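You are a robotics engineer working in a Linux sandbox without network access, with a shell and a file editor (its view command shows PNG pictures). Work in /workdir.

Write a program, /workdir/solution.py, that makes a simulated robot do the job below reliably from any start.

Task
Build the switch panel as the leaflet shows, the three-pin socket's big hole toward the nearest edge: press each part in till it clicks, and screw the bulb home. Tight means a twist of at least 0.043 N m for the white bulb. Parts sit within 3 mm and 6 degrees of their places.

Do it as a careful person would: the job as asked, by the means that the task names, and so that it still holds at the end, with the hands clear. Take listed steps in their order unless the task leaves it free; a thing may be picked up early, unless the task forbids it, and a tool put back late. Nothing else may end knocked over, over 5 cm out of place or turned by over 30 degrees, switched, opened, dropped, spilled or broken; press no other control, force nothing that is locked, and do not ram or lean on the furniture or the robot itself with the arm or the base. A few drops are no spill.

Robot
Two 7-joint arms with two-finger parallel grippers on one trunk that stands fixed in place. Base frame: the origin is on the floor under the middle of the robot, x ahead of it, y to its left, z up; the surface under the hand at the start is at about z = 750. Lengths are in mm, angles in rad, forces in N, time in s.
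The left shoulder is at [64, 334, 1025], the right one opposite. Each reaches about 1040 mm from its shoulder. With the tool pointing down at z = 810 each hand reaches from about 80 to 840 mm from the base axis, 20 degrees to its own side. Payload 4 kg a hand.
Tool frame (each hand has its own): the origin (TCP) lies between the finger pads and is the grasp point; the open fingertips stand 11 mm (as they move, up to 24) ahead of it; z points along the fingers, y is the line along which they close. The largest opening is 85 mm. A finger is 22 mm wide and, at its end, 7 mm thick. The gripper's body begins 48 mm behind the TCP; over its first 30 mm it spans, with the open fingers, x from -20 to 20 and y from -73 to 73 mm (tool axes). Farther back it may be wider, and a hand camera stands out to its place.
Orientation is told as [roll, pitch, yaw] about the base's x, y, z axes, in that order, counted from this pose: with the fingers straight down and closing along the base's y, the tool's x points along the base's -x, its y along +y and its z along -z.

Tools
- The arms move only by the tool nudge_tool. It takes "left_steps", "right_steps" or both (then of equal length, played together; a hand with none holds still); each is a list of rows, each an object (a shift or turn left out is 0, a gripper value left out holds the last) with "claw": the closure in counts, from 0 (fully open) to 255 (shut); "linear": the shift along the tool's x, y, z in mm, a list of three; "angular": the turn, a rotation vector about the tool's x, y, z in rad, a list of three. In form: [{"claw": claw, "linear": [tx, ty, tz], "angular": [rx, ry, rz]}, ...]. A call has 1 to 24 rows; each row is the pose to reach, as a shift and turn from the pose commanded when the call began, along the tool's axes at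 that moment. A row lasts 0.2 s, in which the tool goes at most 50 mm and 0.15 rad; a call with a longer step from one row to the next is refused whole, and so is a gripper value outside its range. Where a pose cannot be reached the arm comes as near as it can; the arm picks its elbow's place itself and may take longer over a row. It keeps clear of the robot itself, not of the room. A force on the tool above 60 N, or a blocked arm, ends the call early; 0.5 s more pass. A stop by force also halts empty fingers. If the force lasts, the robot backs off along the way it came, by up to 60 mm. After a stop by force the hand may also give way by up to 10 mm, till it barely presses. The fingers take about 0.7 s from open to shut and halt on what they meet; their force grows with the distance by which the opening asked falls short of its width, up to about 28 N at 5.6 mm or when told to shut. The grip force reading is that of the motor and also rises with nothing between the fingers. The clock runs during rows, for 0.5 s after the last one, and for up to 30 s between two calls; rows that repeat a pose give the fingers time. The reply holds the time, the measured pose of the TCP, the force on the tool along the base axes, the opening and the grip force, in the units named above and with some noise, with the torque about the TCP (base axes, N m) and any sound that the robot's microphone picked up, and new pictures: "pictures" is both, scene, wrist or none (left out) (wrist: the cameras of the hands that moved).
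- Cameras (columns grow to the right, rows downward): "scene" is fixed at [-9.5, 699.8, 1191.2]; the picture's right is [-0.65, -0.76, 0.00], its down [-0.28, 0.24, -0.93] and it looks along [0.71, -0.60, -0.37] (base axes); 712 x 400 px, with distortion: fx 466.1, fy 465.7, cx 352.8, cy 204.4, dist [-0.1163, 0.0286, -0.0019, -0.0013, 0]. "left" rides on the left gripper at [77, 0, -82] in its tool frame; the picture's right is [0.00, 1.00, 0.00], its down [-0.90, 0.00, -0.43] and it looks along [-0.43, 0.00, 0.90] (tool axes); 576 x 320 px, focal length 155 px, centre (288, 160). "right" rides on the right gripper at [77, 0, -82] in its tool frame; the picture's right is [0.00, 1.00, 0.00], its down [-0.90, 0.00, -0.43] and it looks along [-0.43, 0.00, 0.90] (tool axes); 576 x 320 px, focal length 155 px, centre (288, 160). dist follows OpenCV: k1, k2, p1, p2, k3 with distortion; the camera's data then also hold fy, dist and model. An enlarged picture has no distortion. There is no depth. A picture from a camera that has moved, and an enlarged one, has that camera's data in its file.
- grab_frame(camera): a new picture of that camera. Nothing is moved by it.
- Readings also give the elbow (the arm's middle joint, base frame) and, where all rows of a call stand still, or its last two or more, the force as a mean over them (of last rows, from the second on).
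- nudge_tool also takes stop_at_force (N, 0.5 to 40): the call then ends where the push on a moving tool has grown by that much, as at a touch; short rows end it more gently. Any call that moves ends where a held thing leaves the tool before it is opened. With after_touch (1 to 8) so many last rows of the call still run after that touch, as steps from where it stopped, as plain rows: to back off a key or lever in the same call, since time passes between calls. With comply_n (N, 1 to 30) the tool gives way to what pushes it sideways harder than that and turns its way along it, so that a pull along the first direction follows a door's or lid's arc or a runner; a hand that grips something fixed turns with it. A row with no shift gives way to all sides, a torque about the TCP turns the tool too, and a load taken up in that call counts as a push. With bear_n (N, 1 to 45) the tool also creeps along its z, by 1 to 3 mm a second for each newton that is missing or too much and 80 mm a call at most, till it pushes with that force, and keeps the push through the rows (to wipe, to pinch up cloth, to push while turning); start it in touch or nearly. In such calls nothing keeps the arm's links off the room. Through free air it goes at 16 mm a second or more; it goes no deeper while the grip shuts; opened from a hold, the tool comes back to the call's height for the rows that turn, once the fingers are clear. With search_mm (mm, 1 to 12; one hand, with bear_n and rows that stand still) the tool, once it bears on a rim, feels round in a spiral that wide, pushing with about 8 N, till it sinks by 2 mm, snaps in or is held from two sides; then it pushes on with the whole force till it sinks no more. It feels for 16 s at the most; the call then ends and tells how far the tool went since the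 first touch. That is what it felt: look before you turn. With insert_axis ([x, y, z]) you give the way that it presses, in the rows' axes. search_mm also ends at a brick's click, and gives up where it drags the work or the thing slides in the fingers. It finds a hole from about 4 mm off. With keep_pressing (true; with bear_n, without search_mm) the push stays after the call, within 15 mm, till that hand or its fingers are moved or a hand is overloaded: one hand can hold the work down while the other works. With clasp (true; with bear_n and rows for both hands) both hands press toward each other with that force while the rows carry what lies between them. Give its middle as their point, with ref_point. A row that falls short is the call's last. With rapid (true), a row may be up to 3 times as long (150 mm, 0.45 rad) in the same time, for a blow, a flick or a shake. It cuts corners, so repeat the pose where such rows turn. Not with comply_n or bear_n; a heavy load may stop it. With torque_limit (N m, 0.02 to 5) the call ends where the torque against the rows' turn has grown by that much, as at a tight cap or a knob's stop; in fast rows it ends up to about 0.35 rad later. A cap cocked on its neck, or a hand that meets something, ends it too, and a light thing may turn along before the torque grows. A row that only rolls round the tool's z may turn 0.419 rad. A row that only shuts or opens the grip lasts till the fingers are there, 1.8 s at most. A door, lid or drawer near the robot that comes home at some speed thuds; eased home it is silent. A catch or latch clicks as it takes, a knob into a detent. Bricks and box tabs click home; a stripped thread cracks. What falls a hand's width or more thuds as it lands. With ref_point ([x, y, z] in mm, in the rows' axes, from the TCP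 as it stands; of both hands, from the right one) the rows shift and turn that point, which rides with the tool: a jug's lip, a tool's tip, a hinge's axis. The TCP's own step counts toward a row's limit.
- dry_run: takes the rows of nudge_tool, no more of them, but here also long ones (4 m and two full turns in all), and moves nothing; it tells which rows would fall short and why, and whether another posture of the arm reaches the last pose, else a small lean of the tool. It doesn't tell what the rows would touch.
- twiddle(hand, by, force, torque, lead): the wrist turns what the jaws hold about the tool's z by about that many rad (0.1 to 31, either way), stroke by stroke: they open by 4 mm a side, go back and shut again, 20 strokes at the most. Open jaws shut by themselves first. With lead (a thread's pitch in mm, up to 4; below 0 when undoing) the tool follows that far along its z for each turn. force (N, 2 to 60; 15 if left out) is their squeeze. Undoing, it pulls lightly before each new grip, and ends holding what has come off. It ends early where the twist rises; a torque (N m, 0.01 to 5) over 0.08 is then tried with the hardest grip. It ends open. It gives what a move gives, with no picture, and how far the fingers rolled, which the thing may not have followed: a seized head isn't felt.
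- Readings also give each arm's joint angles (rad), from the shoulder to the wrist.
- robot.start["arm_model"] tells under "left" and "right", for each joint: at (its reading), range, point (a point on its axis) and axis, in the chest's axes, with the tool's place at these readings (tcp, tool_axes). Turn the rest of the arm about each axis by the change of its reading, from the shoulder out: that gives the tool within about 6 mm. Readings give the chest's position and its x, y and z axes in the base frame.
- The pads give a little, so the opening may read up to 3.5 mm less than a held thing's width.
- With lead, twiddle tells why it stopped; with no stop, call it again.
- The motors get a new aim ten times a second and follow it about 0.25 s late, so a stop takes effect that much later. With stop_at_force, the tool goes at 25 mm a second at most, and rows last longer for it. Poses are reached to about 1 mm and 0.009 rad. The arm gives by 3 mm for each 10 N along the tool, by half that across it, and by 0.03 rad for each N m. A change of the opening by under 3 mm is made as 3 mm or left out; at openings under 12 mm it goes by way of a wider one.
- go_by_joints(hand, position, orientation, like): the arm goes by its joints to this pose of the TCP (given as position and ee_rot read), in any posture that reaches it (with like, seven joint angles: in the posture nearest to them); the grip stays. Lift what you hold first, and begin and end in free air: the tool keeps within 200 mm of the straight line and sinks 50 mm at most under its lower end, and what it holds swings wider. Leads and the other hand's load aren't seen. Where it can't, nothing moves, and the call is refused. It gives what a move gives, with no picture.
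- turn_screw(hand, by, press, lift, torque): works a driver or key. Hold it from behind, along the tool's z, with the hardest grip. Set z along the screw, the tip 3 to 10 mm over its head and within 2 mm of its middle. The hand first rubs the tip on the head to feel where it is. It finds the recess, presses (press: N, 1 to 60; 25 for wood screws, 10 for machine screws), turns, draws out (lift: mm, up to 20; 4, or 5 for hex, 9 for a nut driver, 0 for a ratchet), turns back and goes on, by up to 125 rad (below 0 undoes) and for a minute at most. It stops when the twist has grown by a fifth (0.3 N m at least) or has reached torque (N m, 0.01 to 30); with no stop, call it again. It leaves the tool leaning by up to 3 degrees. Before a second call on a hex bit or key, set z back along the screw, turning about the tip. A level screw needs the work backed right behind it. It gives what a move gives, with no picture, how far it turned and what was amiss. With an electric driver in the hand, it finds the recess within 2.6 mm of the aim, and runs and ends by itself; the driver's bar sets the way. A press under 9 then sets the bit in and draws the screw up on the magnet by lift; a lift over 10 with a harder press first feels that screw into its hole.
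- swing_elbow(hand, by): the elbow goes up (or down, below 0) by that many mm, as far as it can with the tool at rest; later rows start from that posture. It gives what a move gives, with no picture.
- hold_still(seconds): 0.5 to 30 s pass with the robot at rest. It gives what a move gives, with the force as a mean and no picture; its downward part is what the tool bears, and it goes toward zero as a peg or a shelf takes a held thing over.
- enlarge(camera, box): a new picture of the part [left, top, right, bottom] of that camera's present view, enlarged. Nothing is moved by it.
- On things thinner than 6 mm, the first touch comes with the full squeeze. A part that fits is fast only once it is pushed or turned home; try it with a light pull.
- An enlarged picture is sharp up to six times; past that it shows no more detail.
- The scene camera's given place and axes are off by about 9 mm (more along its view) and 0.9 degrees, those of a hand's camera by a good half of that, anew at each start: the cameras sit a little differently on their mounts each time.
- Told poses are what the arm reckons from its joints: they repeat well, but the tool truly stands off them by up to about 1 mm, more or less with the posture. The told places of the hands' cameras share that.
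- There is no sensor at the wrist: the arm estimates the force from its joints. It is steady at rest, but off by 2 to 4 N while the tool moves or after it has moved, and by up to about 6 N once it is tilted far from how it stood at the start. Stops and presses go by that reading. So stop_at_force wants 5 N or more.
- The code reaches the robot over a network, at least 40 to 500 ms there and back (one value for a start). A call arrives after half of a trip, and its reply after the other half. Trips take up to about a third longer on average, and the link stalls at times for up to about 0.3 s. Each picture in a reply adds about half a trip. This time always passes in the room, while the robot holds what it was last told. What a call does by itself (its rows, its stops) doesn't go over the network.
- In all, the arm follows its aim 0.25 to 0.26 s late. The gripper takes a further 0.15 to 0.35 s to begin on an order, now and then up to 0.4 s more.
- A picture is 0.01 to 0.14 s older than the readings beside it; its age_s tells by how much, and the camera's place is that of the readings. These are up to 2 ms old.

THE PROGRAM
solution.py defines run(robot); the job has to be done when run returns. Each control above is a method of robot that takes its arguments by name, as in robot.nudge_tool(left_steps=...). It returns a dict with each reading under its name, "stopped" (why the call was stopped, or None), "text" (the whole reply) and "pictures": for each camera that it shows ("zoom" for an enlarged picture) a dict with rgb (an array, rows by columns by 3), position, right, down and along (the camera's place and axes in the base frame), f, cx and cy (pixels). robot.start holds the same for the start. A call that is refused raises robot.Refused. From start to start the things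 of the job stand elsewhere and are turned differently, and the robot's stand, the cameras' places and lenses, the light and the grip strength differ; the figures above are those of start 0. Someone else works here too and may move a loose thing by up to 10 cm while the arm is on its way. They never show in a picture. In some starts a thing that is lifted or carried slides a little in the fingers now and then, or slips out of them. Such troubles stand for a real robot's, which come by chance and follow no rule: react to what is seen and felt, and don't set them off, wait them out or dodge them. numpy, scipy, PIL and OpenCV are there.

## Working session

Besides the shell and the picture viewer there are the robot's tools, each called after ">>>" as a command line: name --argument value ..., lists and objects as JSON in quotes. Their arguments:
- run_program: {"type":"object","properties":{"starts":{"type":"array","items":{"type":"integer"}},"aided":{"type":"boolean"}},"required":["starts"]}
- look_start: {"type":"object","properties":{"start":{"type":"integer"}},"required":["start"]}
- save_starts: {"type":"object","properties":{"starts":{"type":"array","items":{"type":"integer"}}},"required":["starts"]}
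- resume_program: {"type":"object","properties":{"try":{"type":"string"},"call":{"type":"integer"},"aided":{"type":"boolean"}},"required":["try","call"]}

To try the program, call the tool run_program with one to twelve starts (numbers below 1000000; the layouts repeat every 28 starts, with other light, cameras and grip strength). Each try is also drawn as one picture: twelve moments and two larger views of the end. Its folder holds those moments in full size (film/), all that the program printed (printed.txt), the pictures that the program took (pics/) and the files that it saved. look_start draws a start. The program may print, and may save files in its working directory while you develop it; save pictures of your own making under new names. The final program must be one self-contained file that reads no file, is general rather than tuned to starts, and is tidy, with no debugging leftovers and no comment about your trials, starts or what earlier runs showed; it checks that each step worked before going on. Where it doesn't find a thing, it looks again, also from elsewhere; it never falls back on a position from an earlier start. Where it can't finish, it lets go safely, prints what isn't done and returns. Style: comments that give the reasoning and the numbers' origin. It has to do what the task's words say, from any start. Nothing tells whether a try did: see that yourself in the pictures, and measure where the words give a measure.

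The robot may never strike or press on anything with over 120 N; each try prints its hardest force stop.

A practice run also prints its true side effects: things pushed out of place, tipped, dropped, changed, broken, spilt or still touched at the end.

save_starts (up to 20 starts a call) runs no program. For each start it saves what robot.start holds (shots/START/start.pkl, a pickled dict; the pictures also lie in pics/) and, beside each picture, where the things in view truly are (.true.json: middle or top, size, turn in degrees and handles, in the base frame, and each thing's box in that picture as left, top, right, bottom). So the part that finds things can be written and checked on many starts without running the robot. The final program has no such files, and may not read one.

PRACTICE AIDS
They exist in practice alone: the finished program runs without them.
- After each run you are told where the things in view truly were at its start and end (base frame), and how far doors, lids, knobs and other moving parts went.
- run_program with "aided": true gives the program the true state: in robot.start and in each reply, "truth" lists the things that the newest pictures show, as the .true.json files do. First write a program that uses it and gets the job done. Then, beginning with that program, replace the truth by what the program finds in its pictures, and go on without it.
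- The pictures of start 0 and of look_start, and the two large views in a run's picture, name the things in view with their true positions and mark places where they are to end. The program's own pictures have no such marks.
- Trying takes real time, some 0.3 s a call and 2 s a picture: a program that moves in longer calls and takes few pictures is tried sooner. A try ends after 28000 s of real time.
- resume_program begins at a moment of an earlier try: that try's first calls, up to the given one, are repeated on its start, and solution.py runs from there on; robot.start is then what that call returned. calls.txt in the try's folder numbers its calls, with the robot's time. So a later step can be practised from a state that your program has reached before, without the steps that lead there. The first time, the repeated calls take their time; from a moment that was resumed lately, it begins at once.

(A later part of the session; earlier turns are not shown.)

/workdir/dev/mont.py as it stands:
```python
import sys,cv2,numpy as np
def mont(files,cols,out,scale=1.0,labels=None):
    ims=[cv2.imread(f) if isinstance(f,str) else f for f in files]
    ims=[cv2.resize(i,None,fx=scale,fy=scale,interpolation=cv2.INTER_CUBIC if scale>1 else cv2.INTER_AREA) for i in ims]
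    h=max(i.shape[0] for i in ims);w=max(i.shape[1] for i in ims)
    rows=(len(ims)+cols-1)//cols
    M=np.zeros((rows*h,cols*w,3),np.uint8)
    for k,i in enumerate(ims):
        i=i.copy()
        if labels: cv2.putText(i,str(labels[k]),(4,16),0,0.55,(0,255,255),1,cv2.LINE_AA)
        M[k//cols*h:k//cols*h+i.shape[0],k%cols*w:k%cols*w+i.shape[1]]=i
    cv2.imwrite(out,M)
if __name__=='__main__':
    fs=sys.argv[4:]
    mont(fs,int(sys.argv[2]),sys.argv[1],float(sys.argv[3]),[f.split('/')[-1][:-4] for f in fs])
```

View /workdir/view/a.png

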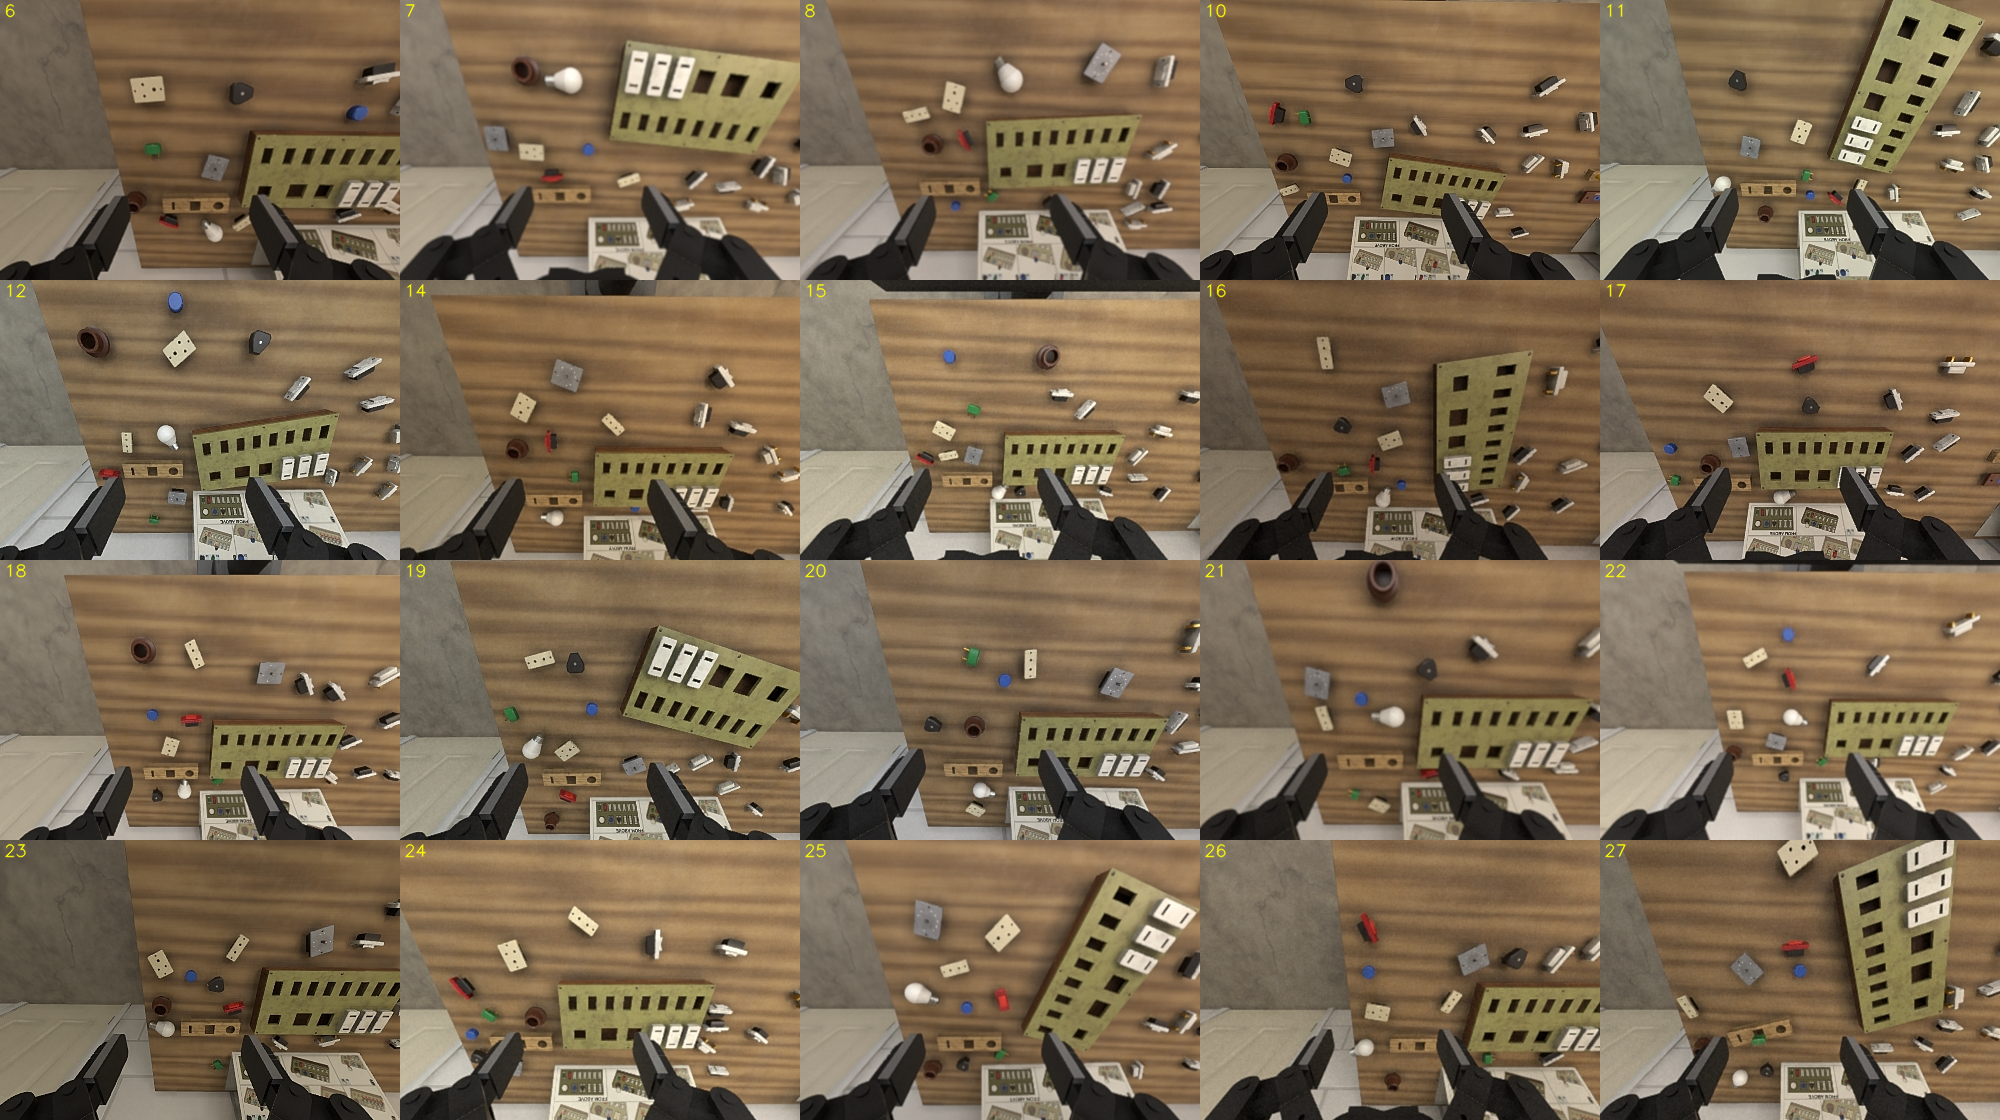

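```bash
cd /workdir; cat > dev/summ2.py <<'E'
import json,pickle,collections,numpy as np
C=collections.defaultdict(collections.Counter)
far=[]
for s in range(28):
    T={}
    for c in ['scene','left','right']:
        for t in json.load(open(f'shots/{s}/pics/000_{c}.true.json'))['things']:
            T[(t['name'],tuple(t['centre']))]=t
    P=np.array([t['centre'] for t in T.values()])
    d=np.linalg.norm(P[1:,None,:2]-P[None,1:,:2],axis=2)+1e3*np.eye(len(P)-1)
    print(s,len(T),P[0,:2],'x',P[1:,0].min(),P[1:,0].max(),'y',P[1:,1].min(),P[1:,1].max(),'mind',round(d.min()))
    for t in T.values():
        C[t['name']][(t['tilt'],t['centre'][2])]+=1
        x,y,z=t['centre']
        far.append((round(min(np.hypot(x-60,y-330),np.hypot(x-60,y+330))),s,t['name'],x,y,t['yaw']))
for k,v in C.items(): print(k,dict(v))
far.sort(reverse=True)
print(far[:15]); print(np.histogram([f[0] for f in far],[0,200,300,400,500,600,700,750,800,850,900,1000]))
E
python3 dev/summ2.py
```

```text
0 16 [698.  60.] x 401.0 877.0 y -321.0 473.0 mind 79
1 16 [598. -40.] x 363.0 839.0 y -369.0 338.0 mind 75
2 16 [598.  10.] x 329.0 879.0 y -436.0 421.0 mind 94
3 16 [598. -90.] x 291.0 817.0 y -512.0 365.0 mind 92
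4 16 [598. -90.] x 342.0 847.0 y -497.0 341.0 mind 71
5 16 [648.  60.] x 408.0 876.0 y -369.0 459.0 mind 95
6 16 [588.  51.] x 393.0 753.0 y -383.0 460.0 mind 68
7 16 [443. -24.] x 379.0 731.0 y -469.0 365.0 mind 67
8 16 [578. -49.] x 384.0 846.0 y -384.0 353.0 mind 72
9 16 [659.   2.] x 426.0 867.0 y -457.0 441.0 mind 78
10 16 [643.   2.] x 353.0 849.0 y -467.0 365.0 mind 76
11 16 [429. -32.] x 316.0 794.0 y -373.0 349.0 mind 72
12 16 [629. -37.] x 308.0 793.0 y -462.0 405.0 mind 78
13 16 [605. -23.] x 378.0 864.0 y -390.0 418.0 mind 83
14 16 [648.  60.] x 385.0 778.0 y -310.0 507.0 mind 82
15 16 [598.  10.] x 310.0 759.0 y -410.0 433.0 mind 77
16 16 [505.  76.] x 304.0 794.0 y -414.0 464.0 mind 91
17 16 [598. -40.] x 357.0 835.0 y -459.0 310.0 mind 88
18 16 [648. -40.] x 384.0 764.0 y -375.0 408.0 mind 83
19 16 [484. -16.] x 409.0 929.0 y -410.0 422.0 mind 87
20 16 [648.  10.] x 389.0 916.0 y -278.0 429.0 mind 63
21 16 [598.  10.] x 316.0 863.0 y -379.0 386.0 mind 76
22 16 [566.  91.] x 296.0 829.0 y -376.0 472.0 mind 80
23 16 [598.  60.] x 377.0 745.0 y -367.0 505.0 mind 80
24 16 [648. -40.] x 416.0 856.0 y -468.0 383.0 mind 47
25 16 [557.  94.] x 377.0 850.0 y -294.0 514.0 mind 68
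26 16 [598. -90.] x 372.0 835.0 y -515.0 261.0 mind 80
27 16 [461.  -7.] x 297.0 787.0 y -474.0 349.0 mind 50
switch panel box {(0, 777.0): 28}
white switch {(80, 762.0): 168}
porcelain fuse {(90, 762.0): 84}
red indicator {(80, 762.0): 27, (0, 764.0): 1}
two-pin socket {(0, 762.0): 28}
three-pin socket {(0, 762.0): 28}
fan regulator {(0, 767.0): 28}
batten holder {(0, 772.0): 28}
blue knob {(0, 758.0): 28}
[(873, 19, 'batten holder', 929.0, -410.0, 23.0), (858, 20, 'three-pin socket', 916.0, -278.0, -35.0), (830, 0, 'porcelain fuse', 840.0, 46.0, -67.0), (826, 19, 'white switch', 885.0, 284.0, 142.0), (821, 2, 'batten holder', 879.0, -279.0, -35.0), (820, 0, 'blue knob', 873.0, -225.0, -101.0), (819, 0, 'porcelain fuse', 869.0, 458.0, -20.0), (818, 5, 'fan regulator', 876.0, -267.0, -178.0), (817, 0, 'white switch', 877.0, 332.0, -20.0), (807, 9, 'white switch', 867.0, 324.0, 91.0), (806, 21, 'three-pin socket', 863.0, -261.0, 146.0), (805, 13, 'white switch', 864.0, 292.0, 178.0), (803, 5, 'white switch', 862.0, 360.0, 146.0), (799, 24, 'white switch', 856.0, 258.0, -7.0), (790, 25, 'porcelain fuse', 850.0, 331.0, -73.0)]
(array([  0,  11,  60, 114,  99,  89,  41,  21,  11,   2,   0]), array([   0,  200,  300,  400,  500,  600,  700,  750,  800,  850,  900,
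       1000]))
```

```bash
cd /workdir; cat > dev/base.py <<'E'
import numpy as np, cv2, pickle, time
from scipy.spatial.transform import Rotation as Rot
np.set_printoptions(precision=2,suppress=True,linewidth=160)
R0=np.diag([-1.,1,-1])
def rpy2R(r): return Rot.from_euler('xyz',r).as_matrix()@R0
def R2rpy(R): return Rot.from_matrix(R@R0).as_euler('xyz')
def reach(h,p,R):
    return np.linalg.norm(np.array(p)-R[:,2]*309.5-[60,330 if h=='left' else -330,1025])
class Bot:
    def __init__(s,robot):
        s.r=robot; s.last=robot.start
    def pose(s,h): return np.array(s.last[h+'_position']),rpy2R(s.last[h+'_ee_rot'])
    def move(s,h,p,R,claw=None,step=45,astep=0.14,hold=0,**kw):
        p=np.array(p,float)
        while True:
            p0,Ra=s.pose(h)
            d=Ra.T@(p-p0); w=Rot.from_matrix(Ra.T@R).as_rotvec()
            n=max(1,int(np.ceil(max(np.linalg.norm(d)/step,np.linalg.norm(w)/astep))))
            m=min(n,24-hold)
            rows=[dict(linear=(d*(i+1)/n).tolist(),angular=(w*(i+1)/n).tolist()) for i in range(m)]
            if m==n: rows+= [dict(rows[-1]) for _ in range(hold)]
            if claw is not None:
                for r in rows: r['claw']=claw
            s.last=s.r.nudge_tool(**{h+'_steps':rows},**kw)
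            if s.last['stopped'] or m==n: return s.last
    def goj(s,h,p,R,**kw):
        s.last=s.r.go_by_joints(hand=h,position=[float(x) for x in p],orientation=R2rpy(R).tolist(),**kw); return s.last
    def err(s,h,p,R):
        p0,Ra=s.pose(h); return np.r_[p0-p,1000*Rot.from_matrix(Ra@R.T).as_rotvec()]
def proj(pic,P):
    d=np.asarray(P,float)-pic['position']
    z=d@pic['along']
    return np.stack([pic['cx']+pic['f']*(d@pic['right'])/z,pic['cy']+pic['f']*(d@pic['down'])/z],-1)
def backp(pic,uv,z):
    d=pic['along']+pic['right']*(uv[0]-pic['cx'])/pic['f']+pic['down']*(uv[1]-pic['cy'])/pic['f']
    return pic['position']+d*(z-pic['position'][2])/d[2]
def zoom(b,h,P,z):
    p,R=b.pose(h)
    pic=dict(position=p+R@[77,0,-82],right=R@[0,1,0],down=R@[-0.9029,0,-0.4299],along=R@[-0.4299,0,0.9029],f=155.4,cx=288,cy=160)
    u,v=proj(pic,P); w,hh=288/z,160/z
    u=np.clip(u,w,576-w); v=np.clip(v,hh,320-hh)
    r=b.r.enlarge(camera=h,box=[int(round(x)) for x in(u-w,v-hh,u+w,v+hh)])
    b.zr=r
    return r['pictures']['zoom']
def camaim(P,dist,yaw,pitch):
    R=rpy2R([0,pitch,yaw]); al=R@[-0.4299,0,0.9029]
    c=np.array(P,float)-al*dist
    return c-R@[77,0,-82],R
E
python3 - <<'E'
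import pickle,sys,cv2,json
sys.path.insert(0,'dev')
from base import *
st=pickle.load(open('shots/8/start.pkl','rb'))
cv2.imwrite('view/a.png',cv2.resize(cv2.imread('shots/8/pics/000_right.png'),None,fx=2,fy=2,interpolation=cv2.INTER_CUBIC))
st=pickle.load(open('shots/19/start.pkl','rb'))
p=st['pictures']['right']
for n,uv in dict(black=(275,102),green=(211,153),bulb=(232,188),rack=(272,218)).items(): print(n,backp(p,uv,765))
E
sed -n '/== 19 /,/== 20 /p' dev/summ.txt
```

```text
black [ 418.77 -309.19  765.  ]
green [ 537.29 -471.81  765.  ]
bulb [ 642.18 -436.19  765.  ]
rack [ 753.91 -330.67  765.  ]
== 19 [512.6, 181.4, 1015.2] [464.9, -281.6, 1038.3] [0.0, -0.0, 1025.0] [  77.6 -830.2 1273.3] 155.4 155.4
    switch panel box [484, -16, 777] [340, 180, 55] 74 0 
    white switch [717, -44, 762] [24, 57, 30] 40 80 
    white switch [694, 309, 762] [24, 57, 30] -153 80 
    white switch [659, 422, 762] [24, 57, 30] 79 80 
    white switch [885, 284, 762] [24, 57, 30] 142 80 
    white switch [682, 127, 762] [24, 57, 30] -78 80 
    white switch [517, 325, 762] [24, 57, 30] -47 80 
    porcelain fuse [683, 36, 762] [24, 60, 34] -141 90 
    porcelain fuse [537, 223, 762] [24, 60, 34] 152 90 
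    porcelain fuse [784, 150, 762] [24, 60, 34] -147 90 
    red indicator [821, -350, 762] [24, 57, 29] -32 80 
    two-pin socket [409, -379, 762] [24, 57, 24] 13 0 
    three-pin socket [636, -337, 762] [40, 57, 24] 38 0 
    fan regulator [690, -152, 767] [48, 57, 35] -154 0 
    batten holder [929, -410, 772] [54, 54, 44] 23 0 
    blue knob [521, -272, 758] [28, 28, 17] 140 0 
== 20 [503.2, 204.6, 1044.7] [486.1, -243.0, 1038.4] [0.2, -0.1, 1024.7] [ 312.6  861.7 1326.6] 155.4 155.4
```

```bash
cd /workdir; cat dev/base.py > solution.py; cat >> solution.py <<'E'
def run(robot):
    b=Bot(robot)
    log=[]
    def shot(h,name,P,dist,yaw,pitch,z):
        p,R=camaim(P,dist,yaw,pitch)
        if reach(h,p,R)>715 or p[2]<850: print('skip',name,yaw,pitch,reach(h,p,R),p); return
        t=time.time()
        r=b.move(h,p,R,hold=2)
        t1=time.time()
        pic=zoom(b,h,P,z)
        log.append((name,h,b.pose(h),pic))
        print(len(log)-1,name,r['stopped'],b.err(h,p,R),np.array(r[h+'_joint angles']),[t['name'] for t in b.zr.get('truth',[]) if 'box' in t],round(t1-t,1),round(time.time()-t1,1))
    b.move('left',[350,480,1050],rpy2R([0,0,0]))
    shot('right','panel',[484,-16,790],330,0,0.444,1.4)
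    shot('right','panel',[484,-16,790],330,1.0,0.3,1.4)
    shot('right','panel',[484,-16,790],330,1.0,-0.3,1.4)
    shot('right','panel',[484,-16,790],330,-0.6,0.,1.4)
    shot('right','panel',[484,-16,790],330,0,-0.3,1.4)
    R=[('knob',[521,-272,758],200,6),('black',[419,-309,765],200,5),('s2',[409,-379,762],200,5),('green',[537,-472,760],200,5),('bulb',[642,-436,770],230,4),('s3',[636,-337,762],200,5),('rack',[754,-331,762],220,3),('reg',[690,-152,767],200,5)]
    for name,P,d,z in R:
        shot('right',name,P,d,0,0.444,z)
        shot('right',name,P,d+30,0,-0.6,z)
        shot('right',name,P,d+30,1.2,-0.45,z)
        shot('right',name,P,d+30,-1.,-0.45,z)
    shot('right','holder',[929,-410,772],230,0,-0.6,5)
    shot('right','red',[821,-350,762],230,0,-0.3,5)
    b.move('right',[350,-480,1050],rpy2R([0,0,0]))
    for name,P,d,z in [('sw',[517,325,762],200,5),('fuse',[537,223,762],200,5)]:
        shot('left',name,P,d,0,0.444,z)
        shot('left',name,P,d+30,0,-0.6,z)
        shot('left',name,P,d+30,-1.1,-0.45,z)
        shot('left',name,P,d+30,1.,-0.45,z)
    pickle.dump(log,open('log.pkl','wb'))
E
```

```text
(no output)
```

>>> run_program --starts '[19]' --aided true

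```text
start 19: the program ran to its end; ended at 146 s after 84 calls; force stops 0; side effects: none; picture: runs/006_start19/film.png
truly, at the start (base frame, mm): switch panel box middle [484.0, -16.0, 777.0], turned 74.0 degrees; white switch middle [717.0, -44.0, 762.0], turned 40.0 degrees; white switch middle [694.0, 309.0, 762.0], turned -153.0 degrees; white switch middle [659.0, 422.0, 762.0], turned 79.0 degrees; white switch middle [885.0, 284.0, 762.0], turned 142.0 degrees; white switch middle [682.0, 127.0, 762.0], turned -78.0 degrees; white switch middle [517.0, 325.0, 762.0], turned -47.0 degrees; porcelain fuse middle [683.0, 36.0, 762.0], turned -141.0 degrees; porcelain fuse middle [537.0, 223.0, 762.0], turned 152.0 degrees; porcelain fuse middle [784.0, 150.0, 762.0], turned -147.0 degrees; red indicator middle [821.0, -350.0, 762.0], turned -32.0 degrees; two-pin socket middle [409.0, -379.0, 762.0], turned 13.0 degrees; three-pin socket middle [636.0, -337.0, 762.0], turned 38.0 degrees; fan regulator middle [690.0, -152.0, 767.0], turned -154.0 degrees; batten holder middle [929.0, -410.0, 772.0], turned 23.0 degrees; blue knob middle [521.0, -272.0, 758.0], turned 140.0 degrees
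truly, at the end (base frame, mm): switch panel box middle [484.0, -16.0, 777.0], turned 74.0 degrees; white switch middle [717.0, -44.0, 762.0], turned 40.0 degrees; white switch middle [694.0, 309.0, 762.0], turned -153.0 degrees; white switch middle [659.0, 422.0, 762.0], turned 79.0 degrees; white switch middle [885.0, 284.0, 762.0], turned 142.0 degrees; white switch middle [682.0, 127.0, 762.0], turned -78.0 degrees; white switch middle [517.0, 325.0, 762.0], turned -47.0 degrees; porcelain fuse middle [683.0, 36.0, 762.0], turned -141.0 degrees; porcelain fuse middle [537.0, 223.0, 762.0], turned 152.0 degrees; porcelain fuse middle [784.0, 150.0, 762.0], turned -147.0 degrees; red indicator middle [821.0, -350.0, 762.0], turned -32.0 degrees; two-pin socket middle [409.0, -379.0, 762.0], turned 13.0 degrees; three-pin socket middle [636.0, -337.0, 762.0], turned 38.0 degrees; fan regulator middle [690.0, -152.0, 767.0], turned -154.0 degrees; batten holder middle [929.0, -410.0, 772.0], turned 23.0 degrees; blue knob middle [521.0, -272.0, 758.0], turned 140.0 degrees
.23 -436.    892.88]
19 bulb None [ 0.35  0.1  -0.54  2.48  3.   -1.31] [-0.74  0.47 -0.52  2.24  2.76  0.09  0.73] [] 2.3 0.8
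20 bulb None [0.12 0.31 0.38 0.   0.   1.  ] [-0.66  0.84 -0.18  1.19  2.81 -1.22  1.87] [] 2.1 0.7
21 bulb None [-1.18 -0.26 -0.02 -3.6  -5.5  -2.69] [ 0.93  0.95  1.34  1.75  2.37 -0.85 -0.45] [] 3.6 0.9
skip s3 0 0.444 751.220737407969 [ 670.24 -337.    854.88]
22 s3 None [0.61 0.5  0.14 4.14 5.   0.81] [-0.24  0.5  -0.28  2.26  2.62  0.23  0.57] [] 2.6 0.6
23 s3 None [-0.46 -0.19  0.16  0.65  1.68  1.87] [-0.54  0.78 -0.27  1.45  2.82 -0.95  1.74] [] 2.5 1.0
24 s3 None [ 0.58  0.33  0.06 -5.88 -3.79  3.  ] [ 1.04  1.05  1.33  1.67  2.35 -0.93 -0.62] [] 4.6 0.6
skip rack 0 0.444 870.8398329370042 [ 788.23 -331.    874.88]
25 rack None [-0.09 -0.5  -0.01  1.65 -1.   -4.87] [ 0.01  0.58  0.02  1.94  2.39 -0.02  0.75] [] 2.2 1.0
26 rack None [ 0.3  -0.26 -0.66  6.24 -0.5   0.88] [-0.35  0.99 -0.03  0.91  2.69 -1.26  1.68] [] 2.3 0.7
27 rack None [-0.4  -0.2  -0.96 -9.91  4.31 -1.38] [ 0.82  1.16  1.29  1.18  2.38 -1.16 -0.79] [] 4.0 0.9
skip reg 0 0.444 824.782467711333 [ 724.24 -152.    859.88]
28 reg None [ 0.31  0.4   0.94  7.42 -2.01  2.09] [ 0.83  0.63  0.55  1.98  2.15 -0.07  0.5 ] [] 2.1 0.6
29 reg None [-0.36 -0.29 -0.24 -2.79  1.1  -6.  ] [-0.11  0.78 -0.15  1.39  2.72 -0.86  1.47] [] 1.9 1.0
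30 reg None [-0.32 -0.27  0.56  3.5   0.11  2.87] [ 1.02  1.13  1.13  1.08  2.58 -1.24 -1.18] [] 3.1 0.6
31 holder None [ 0.11  0.4   1.04 -2.47 -2.01  5.3 ] [-0.01  0.94  0.27  1.17  2.56 -0.51  0.54] [] 2.6 0.9
32 red None [ 0.64  0.5   0.31 -0.   -2.   -3.  ] [ 0.17  0.9   0.45  1.11  2.68 -0.92  0.3 ] [] 1.3 0.6
33 sw None [-0.94 -1.2  -0.98  3.61  3.   -3.72] [-0.36  1.15 -1.    1.05  0.71  1.74  2.66] [] 2.0 0.9
34 sw None [ 6.11  0.7  -0.16 -3.4  60.   -1.16] [-0.85  0.72 -1.26  2.53  1.95  0.8   1.2 ] [] 2.0 0.6
35 sw None [0.13 0.13 0.76 1.78 0.91 2.  ] [-0.62  0.53 -0.22  1.94  2.62 -0.73  1.93] [] 2.1 1.2
36 sw None [ 0.58 -0.23  0.66  1.44 -5.18  4.25] [ 1.32  0.96  1.43  2.03  2.35 -0.81 -0.59] [] 3.1 0.6
37 fuse None [ 0.36 -0.6  -0.58 -3.6   4.01 -2.27] [ 0.44  1.11  0.79  0.92  2.51 -1.78  0.18] [] 2.8 1.1
38 fuse None [-0.59  0.1  -0.26  3.29 -2.01 -2.74] [ 1.36  0.77  1.37  2.53  1.11 -0.63  1.59] [] 3.1 0.6
39 fuse None [ 0.03  0.23  0.06  0.07  2.06 -0.87] [ 0.55  0.77  1.17  2.02  1.88 -1.27  2.35] [] 2.0 0.6
40 fuse None [ 0.28  0.47 -0.24  4.34 -0.65  0.87] [ 1.41  1.4   1.8   1.78  2.04 -1.38 -0.59] [] 4.6 1.0
```

```bash
cd /workdir; cp runs/006_start19/log.pkl dev/log19.pkl 2>/dev/null || find . -name log.pkl; head -20 runs/006_start19/printed.txt | cut -c1-150; cat > dev/show.py <<'E'
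import sys,pickle,cv2
sys.path.insert(0,'/workdir/dev')
from mont import mont
log=pickle.load(open(sys.argv[1],'rb'))
idx=eval('list(%s)'%sys.argv[2]); cols=int(sys.argv[3]); crop=int(sys.argv[4]) if len(sys.argv)>4 else 0
mont([log[i][3]['rgb'][:,crop:576-crop,::-1].copy() for i in idx],cols,'/workdir/view/a.png',float(sys.argv[5]) if len(sys.argv)>5 else 1,[f'{i} {log[i][0]}' for i in idx])
E
python3 dev/show.py dev/log19.pkl 'range(5,25)' 5 100
```

```text
skip panel 0 0.444 720.7809003095919 [ 518.19  -16.   1012.88]
0 panel None [-0.2   0.24 -0.08 -1.68  1.08 -3.  ] [ 0.36  1.03 -1.24  0.76  0.93  2.06  3.04] [] 1.7 0.9
1 panel None [ 0.56 -0.35 -0.04  3.36 -2.16 -2.  ] [-0.58  0.82 -1.71  1.95  0.94  1.13  2.74] [] 1.4 0.6
2 panel None [-0.76  0.47 -0.26 -2.25 -3.31  7.  ] [ 0.25  0.7  -1.01  1.29  0.59  1.46  1.34] [] 2.6 1.0
3 panel None [-0.21 -0.5   0.36  1.92  5.   -1.41] [ 0.17  0.5  -1.16  1.82  0.82  1.16  1.51] [] 1.7 0.6
4 knob None [-1.14 -0.4   0.42 -1.81 -2.   -3.14] [-0.28  1.18 -1.04  1.03  0.72  1.74  2.57] [] 2.0 0.9
skip knob 0 -0.6 220.52853673582237 [ 431.99 -272.    849.36]
5 knob None [  11.34   11.71   -1.74  -90.12  132.22 -191.5 ] [-0.7   1.82 -2.33  1.86  1.56  2.05  3.06] [] 2.4 0.5
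6 knob None [-0.22  0.63 -0.04 -1.46  2.27 -3.3 ] [-0.16  1.12 -1.43  1.87  1.38  1.72  0.5 ] [] 3.2 1.0
7 black None [ 0.06  0.1   0.02  1.81 -1.    1.14] [-0.57  1.3  -1.51  1.49  0.94  1.8   2.2 ] [] 2.9 0.6
8 black None [ 30.81  -0.5    0.34  -2.44 259.99   4.06] [-0.87  0.94 -1.69  2.53  1.46  1.16  1.4 ] [] 1.7 0.9
9 black None [ -2.26   4.91  -0.84  -2.76   6.14 -84.84] [-0.97  1.9  -2.49  2.2   1.31  2.05  3.06] [] 2.8 0.6
10 black None [   7.58  -76.17    0.06    3.84    9.98 1264.99] [-1.05  1.14 -1.84  2.53  1.54  1.24  1.8 ] [] 2.4 1.1
11 s2 None [-0.44  0.4  -0.28  1.81 -2.    3.14] [-0.72  1.26 -1.46  1.53  0.94  1.79  2.35] [] 2.0 0.6
12 s2 None [ 32.61   0.     0.34   0.69 278.    -4.97] [-1.19  1.05 -1.77  2.53  1.44  1.2   1.7 ] [] 2.3 0.9
13 s2 None [  -6.36   16.11   -2.24  -14.96   22.74 -258.05] [-1.15  1.9  -2.47  2.2   1.31  2.05  3.06] [] 2.5 0.6
14 s2 None [   4.18  -69.87   -1.04    7.25   21.11 1165.1 ] [-1.26  1.24 -1.91  2.53  1.51  1.32  1.93] [] 1.8 0.9
15 green None [ 0.06  0.8  -0.08  0.   -1.    7.  ] [-0.55  1.32 -1.29  0.84  1.08  1.97  2.88] [] 2.0 0.6
16 green None [ 0.31  0.6  -0.26  4.15  4.98 -5.19] [-1.45  1.22 -1.61  2.42  1.87  1.03  1.97] [] 2.3 0.9
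17 green None [ 0.14 -0.09  0.36 -2.52 -0.96  1.13] [-0.82  0.74 -0.21  1.52  2.81 -1.05  2.05] [] 3.9 0.9
```

View /workdir/view/a.png

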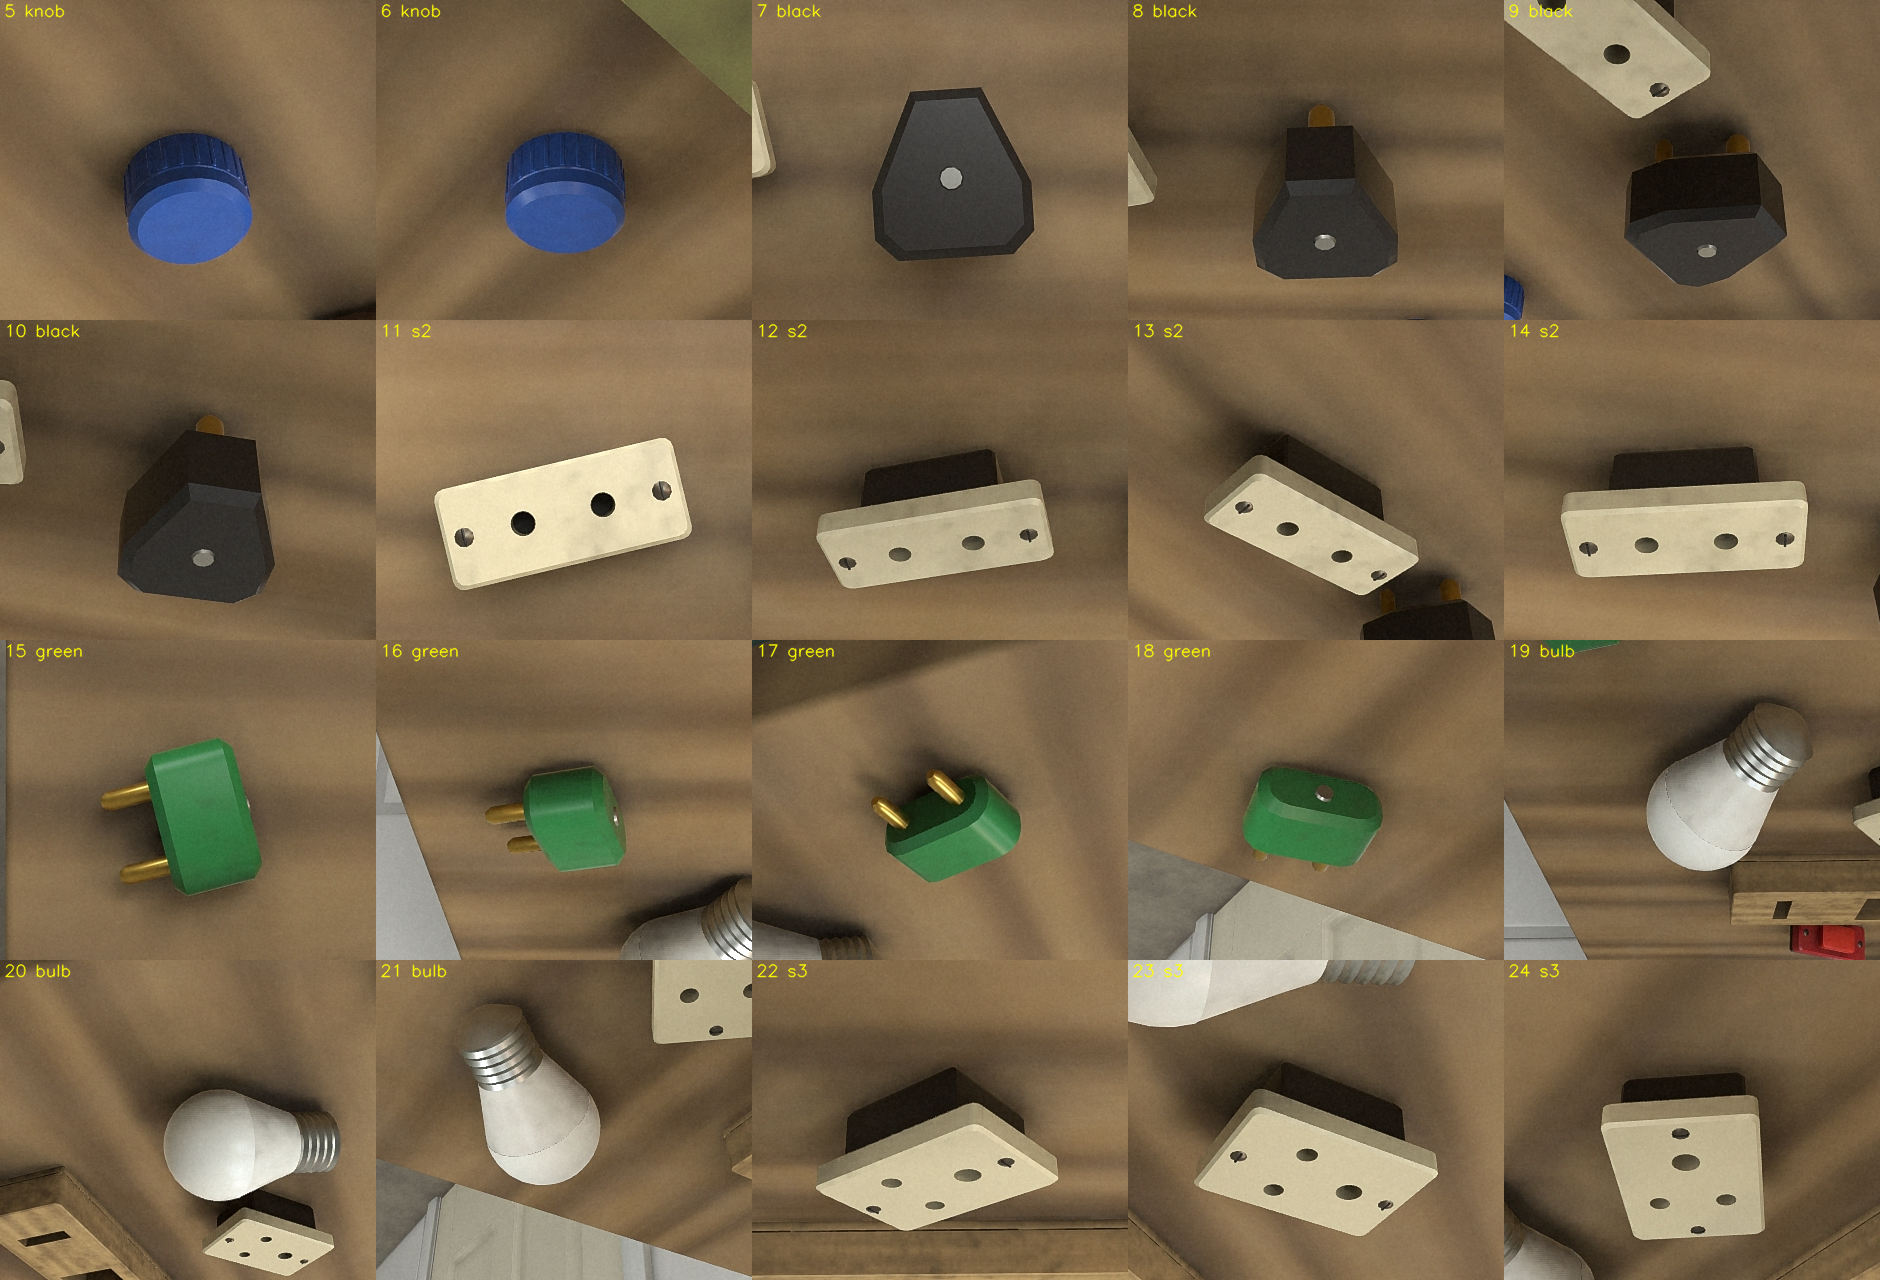

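```bash
cd /workdir; python3 dev/show.py dev/log19.pkl 'range(25,41)' 4 60
```

```text
(no output)
```

View /workdir/view/a.png

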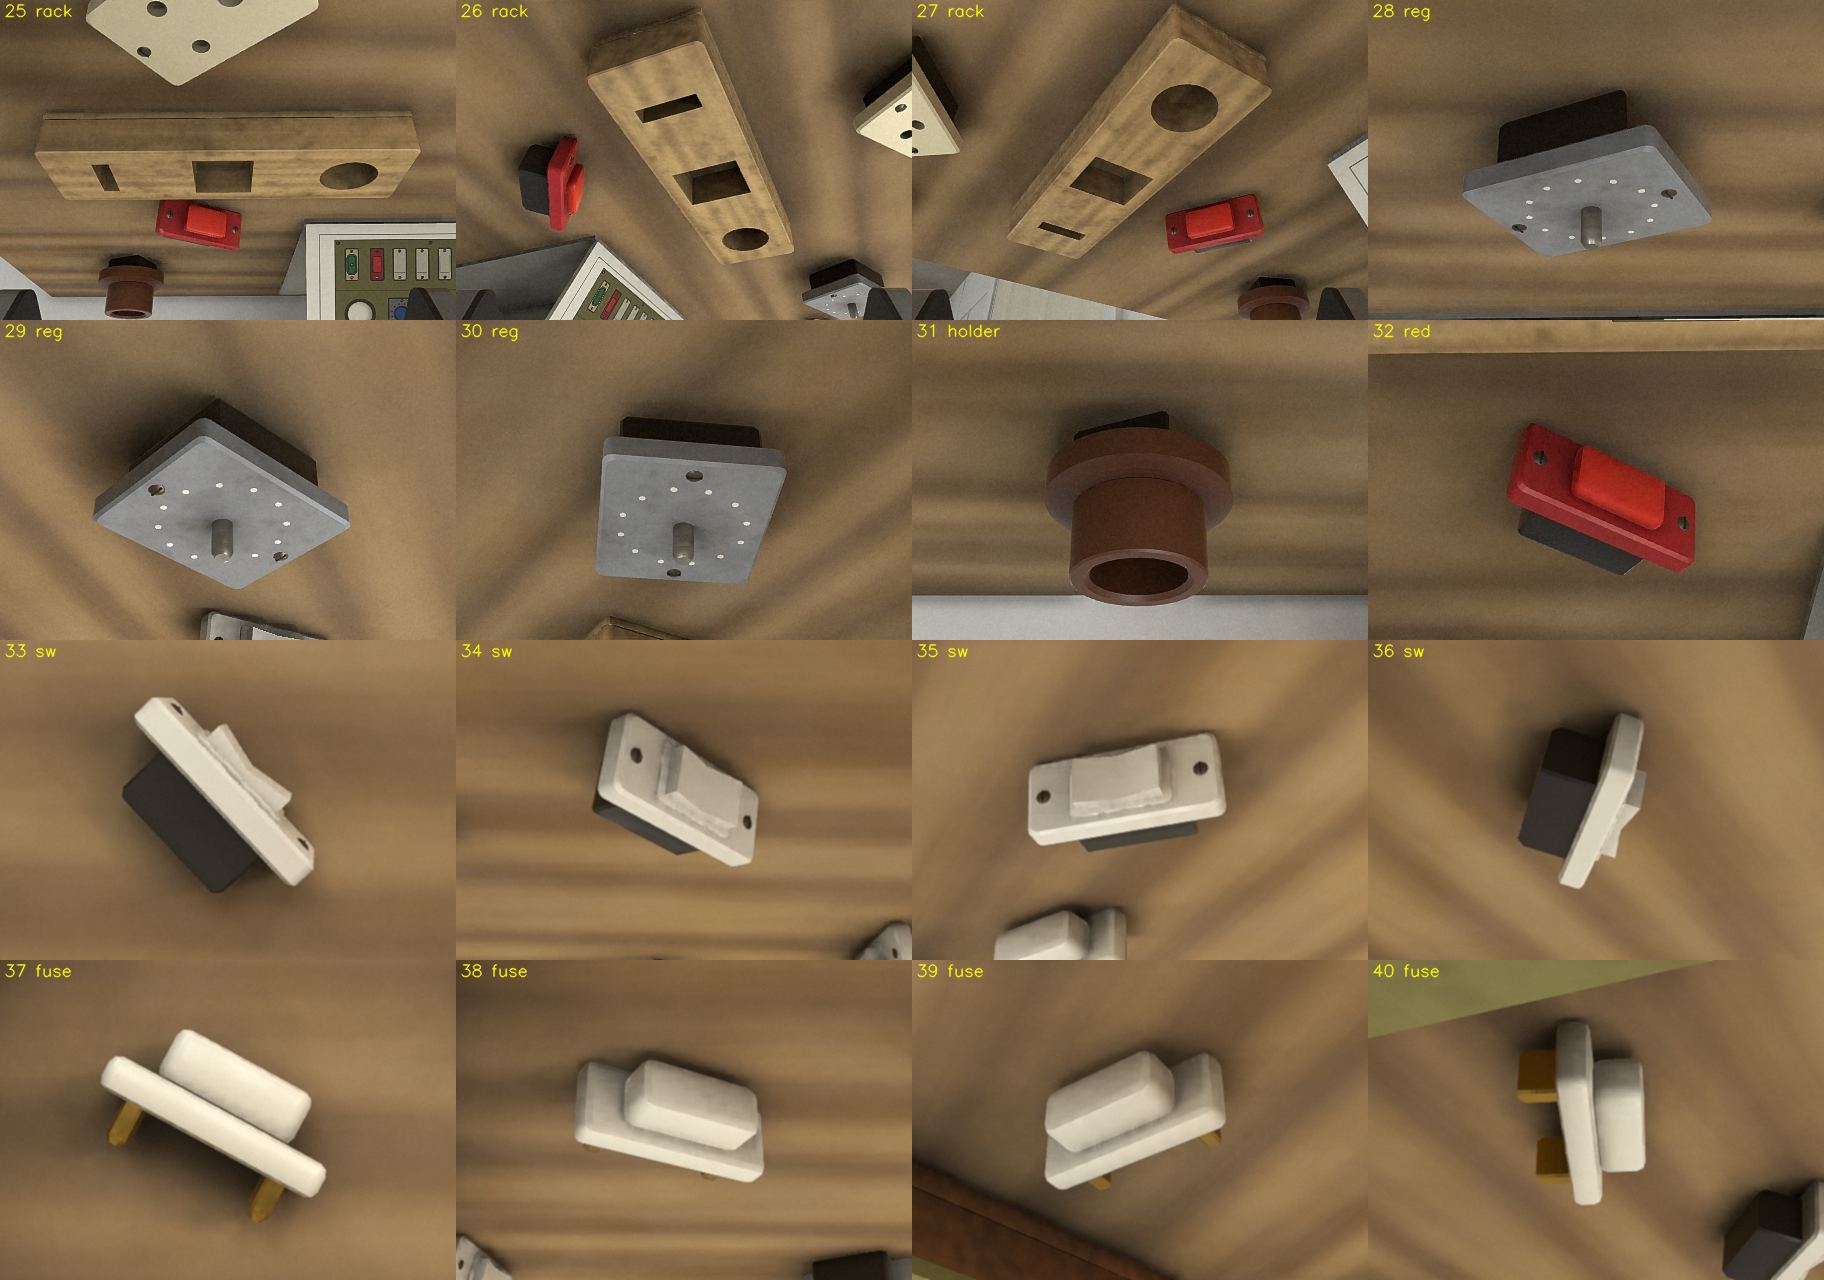

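```bash
cd /workdir; python3 dev/show.py dev/log19.pkl 'range(0,4)' 2 0 1.6
```

```text
(no output)
```

View /workdir/view/a.png

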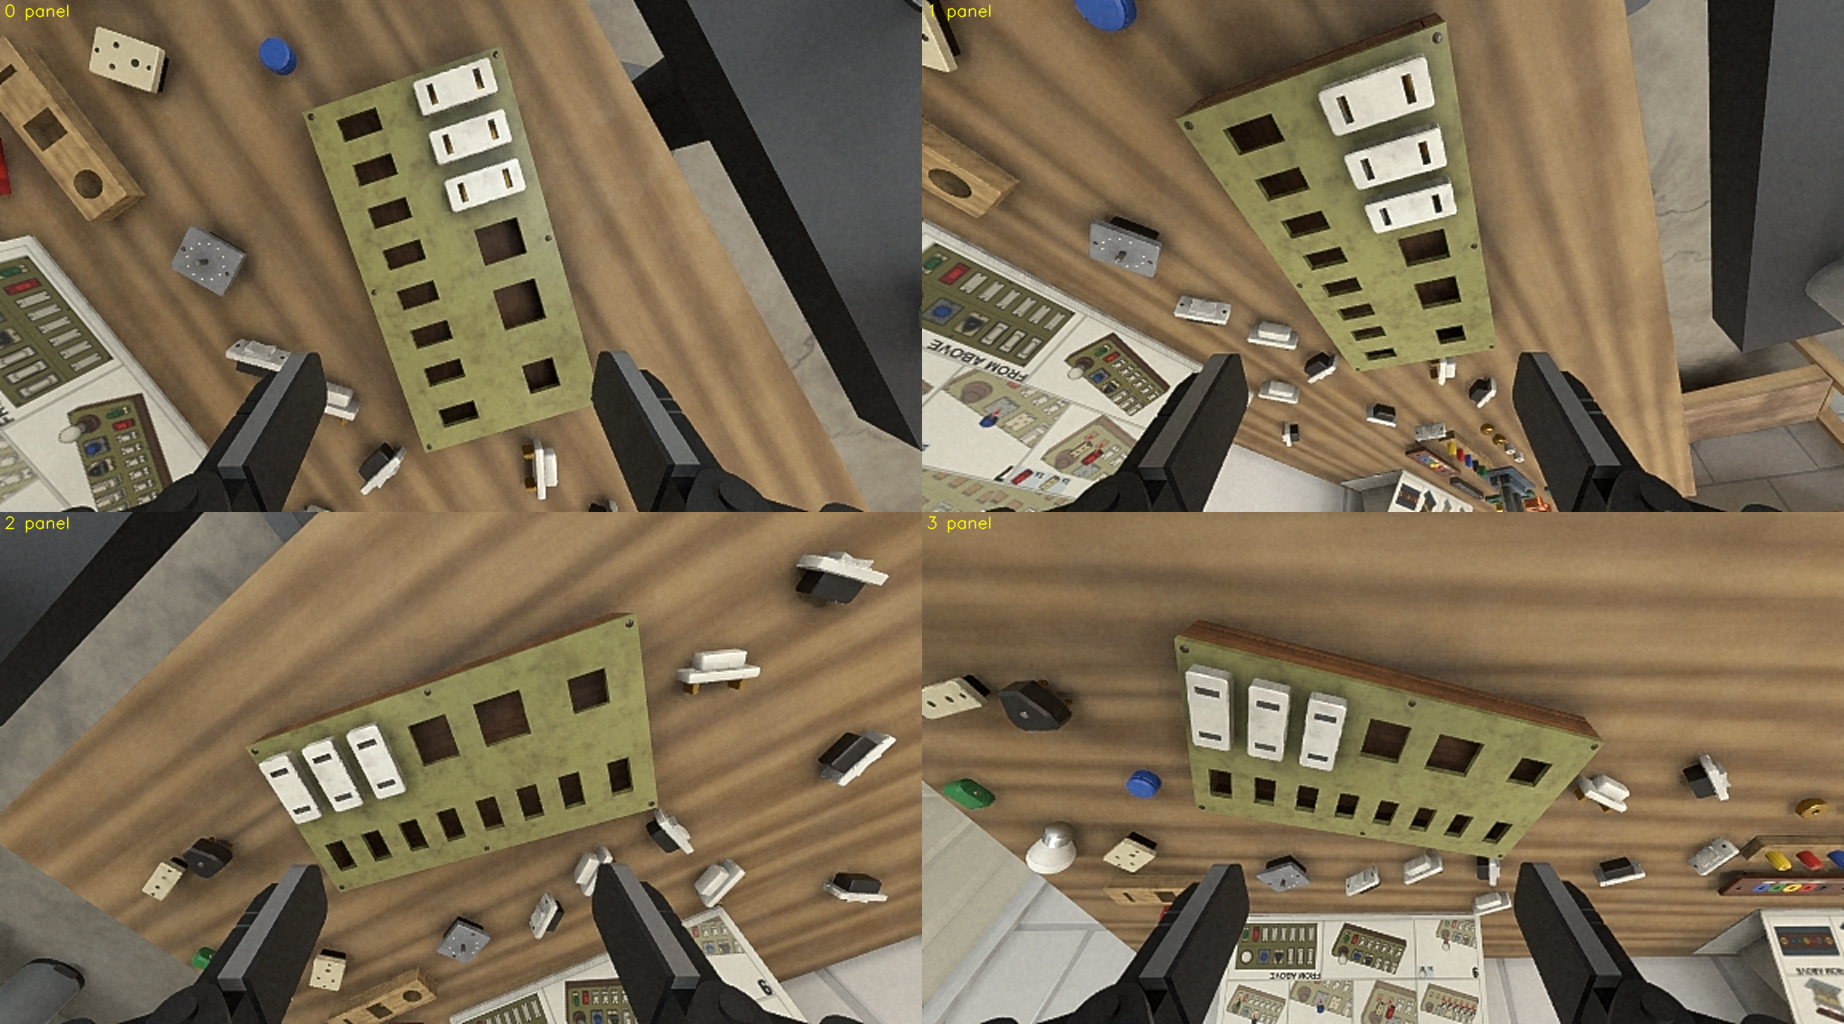

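```bash
cd /workdir; cat > dev/rect.py <<'E'
import sys,pickle,cv2,numpy as np
sys.path.insert(0,'/workdir/dev')
from base import *
from mont import mont
def rectify(pic,o,ex,ey,xr,yr,s,grid=10):
    X,Y=np.meshgrid(np.arange(xr[0],xr[1],1/s),np.arange(yr[1],yr[0],-1/s))
    P=np.array(o)+X[...,None]*np.array(ex)+Y[...,None]*np.array(ey)
    uv=(proj(pic,P)-0.5).astype(np.float32)
    im=cv2.remap(pic['rgb'][...,::-1].copy(),uv[...,0],uv[...,1],cv2.INTER_CUBIC)
    if grid:
        ov=im.copy()
        for x in range(int(np.ceil(xr[0]/grid))*grid,xr[1],grid):
            u=int((x-xr[0])*s); cv2.line(ov,(u,0),(u,im.shape[0]),(255,255,0),1)
        for y in range(int(np.ceil(yr[0]/grid))*grid,yr[1],grid):
            v=int((yr[1]-y)*s); cv2.line(ov,(0,v),(im.shape[1],v),(255,255,0),1)
        im=cv2.addWeighted(ov,0.3,im,0.7,0)
        for x in range(int(np.ceil(xr[0]/grid))*grid,xr[1],grid): cv2.putText(im,str(x),(int((x-xr[0])*s)-8,im.shape[0]-4),0,0.35,(0,255,255))
        for y in range(int(np.ceil(yr[0]/grid))*grid,yr[1],grid): cv2.putText(im,str(y),(2,int((yr[1]-y)*s)+4),0,0.35,(0,255,255))
    return im
if __name__=='__main__':
    log=pickle.load(open('dev/log19.pkl','rb'))
    a=np.radians(74);ex=[np.cos(a),np.sin(a),0];ey=[-np.sin(a),np.cos(a),0]
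    mont([rectify(log[i][3],[484,-16,791],ex,ey,(-185,185),(-100,100),4) for i in (0,2)],1,'view/a.png')
E
python3 dev/rect.py
```

```text
(no output)
```

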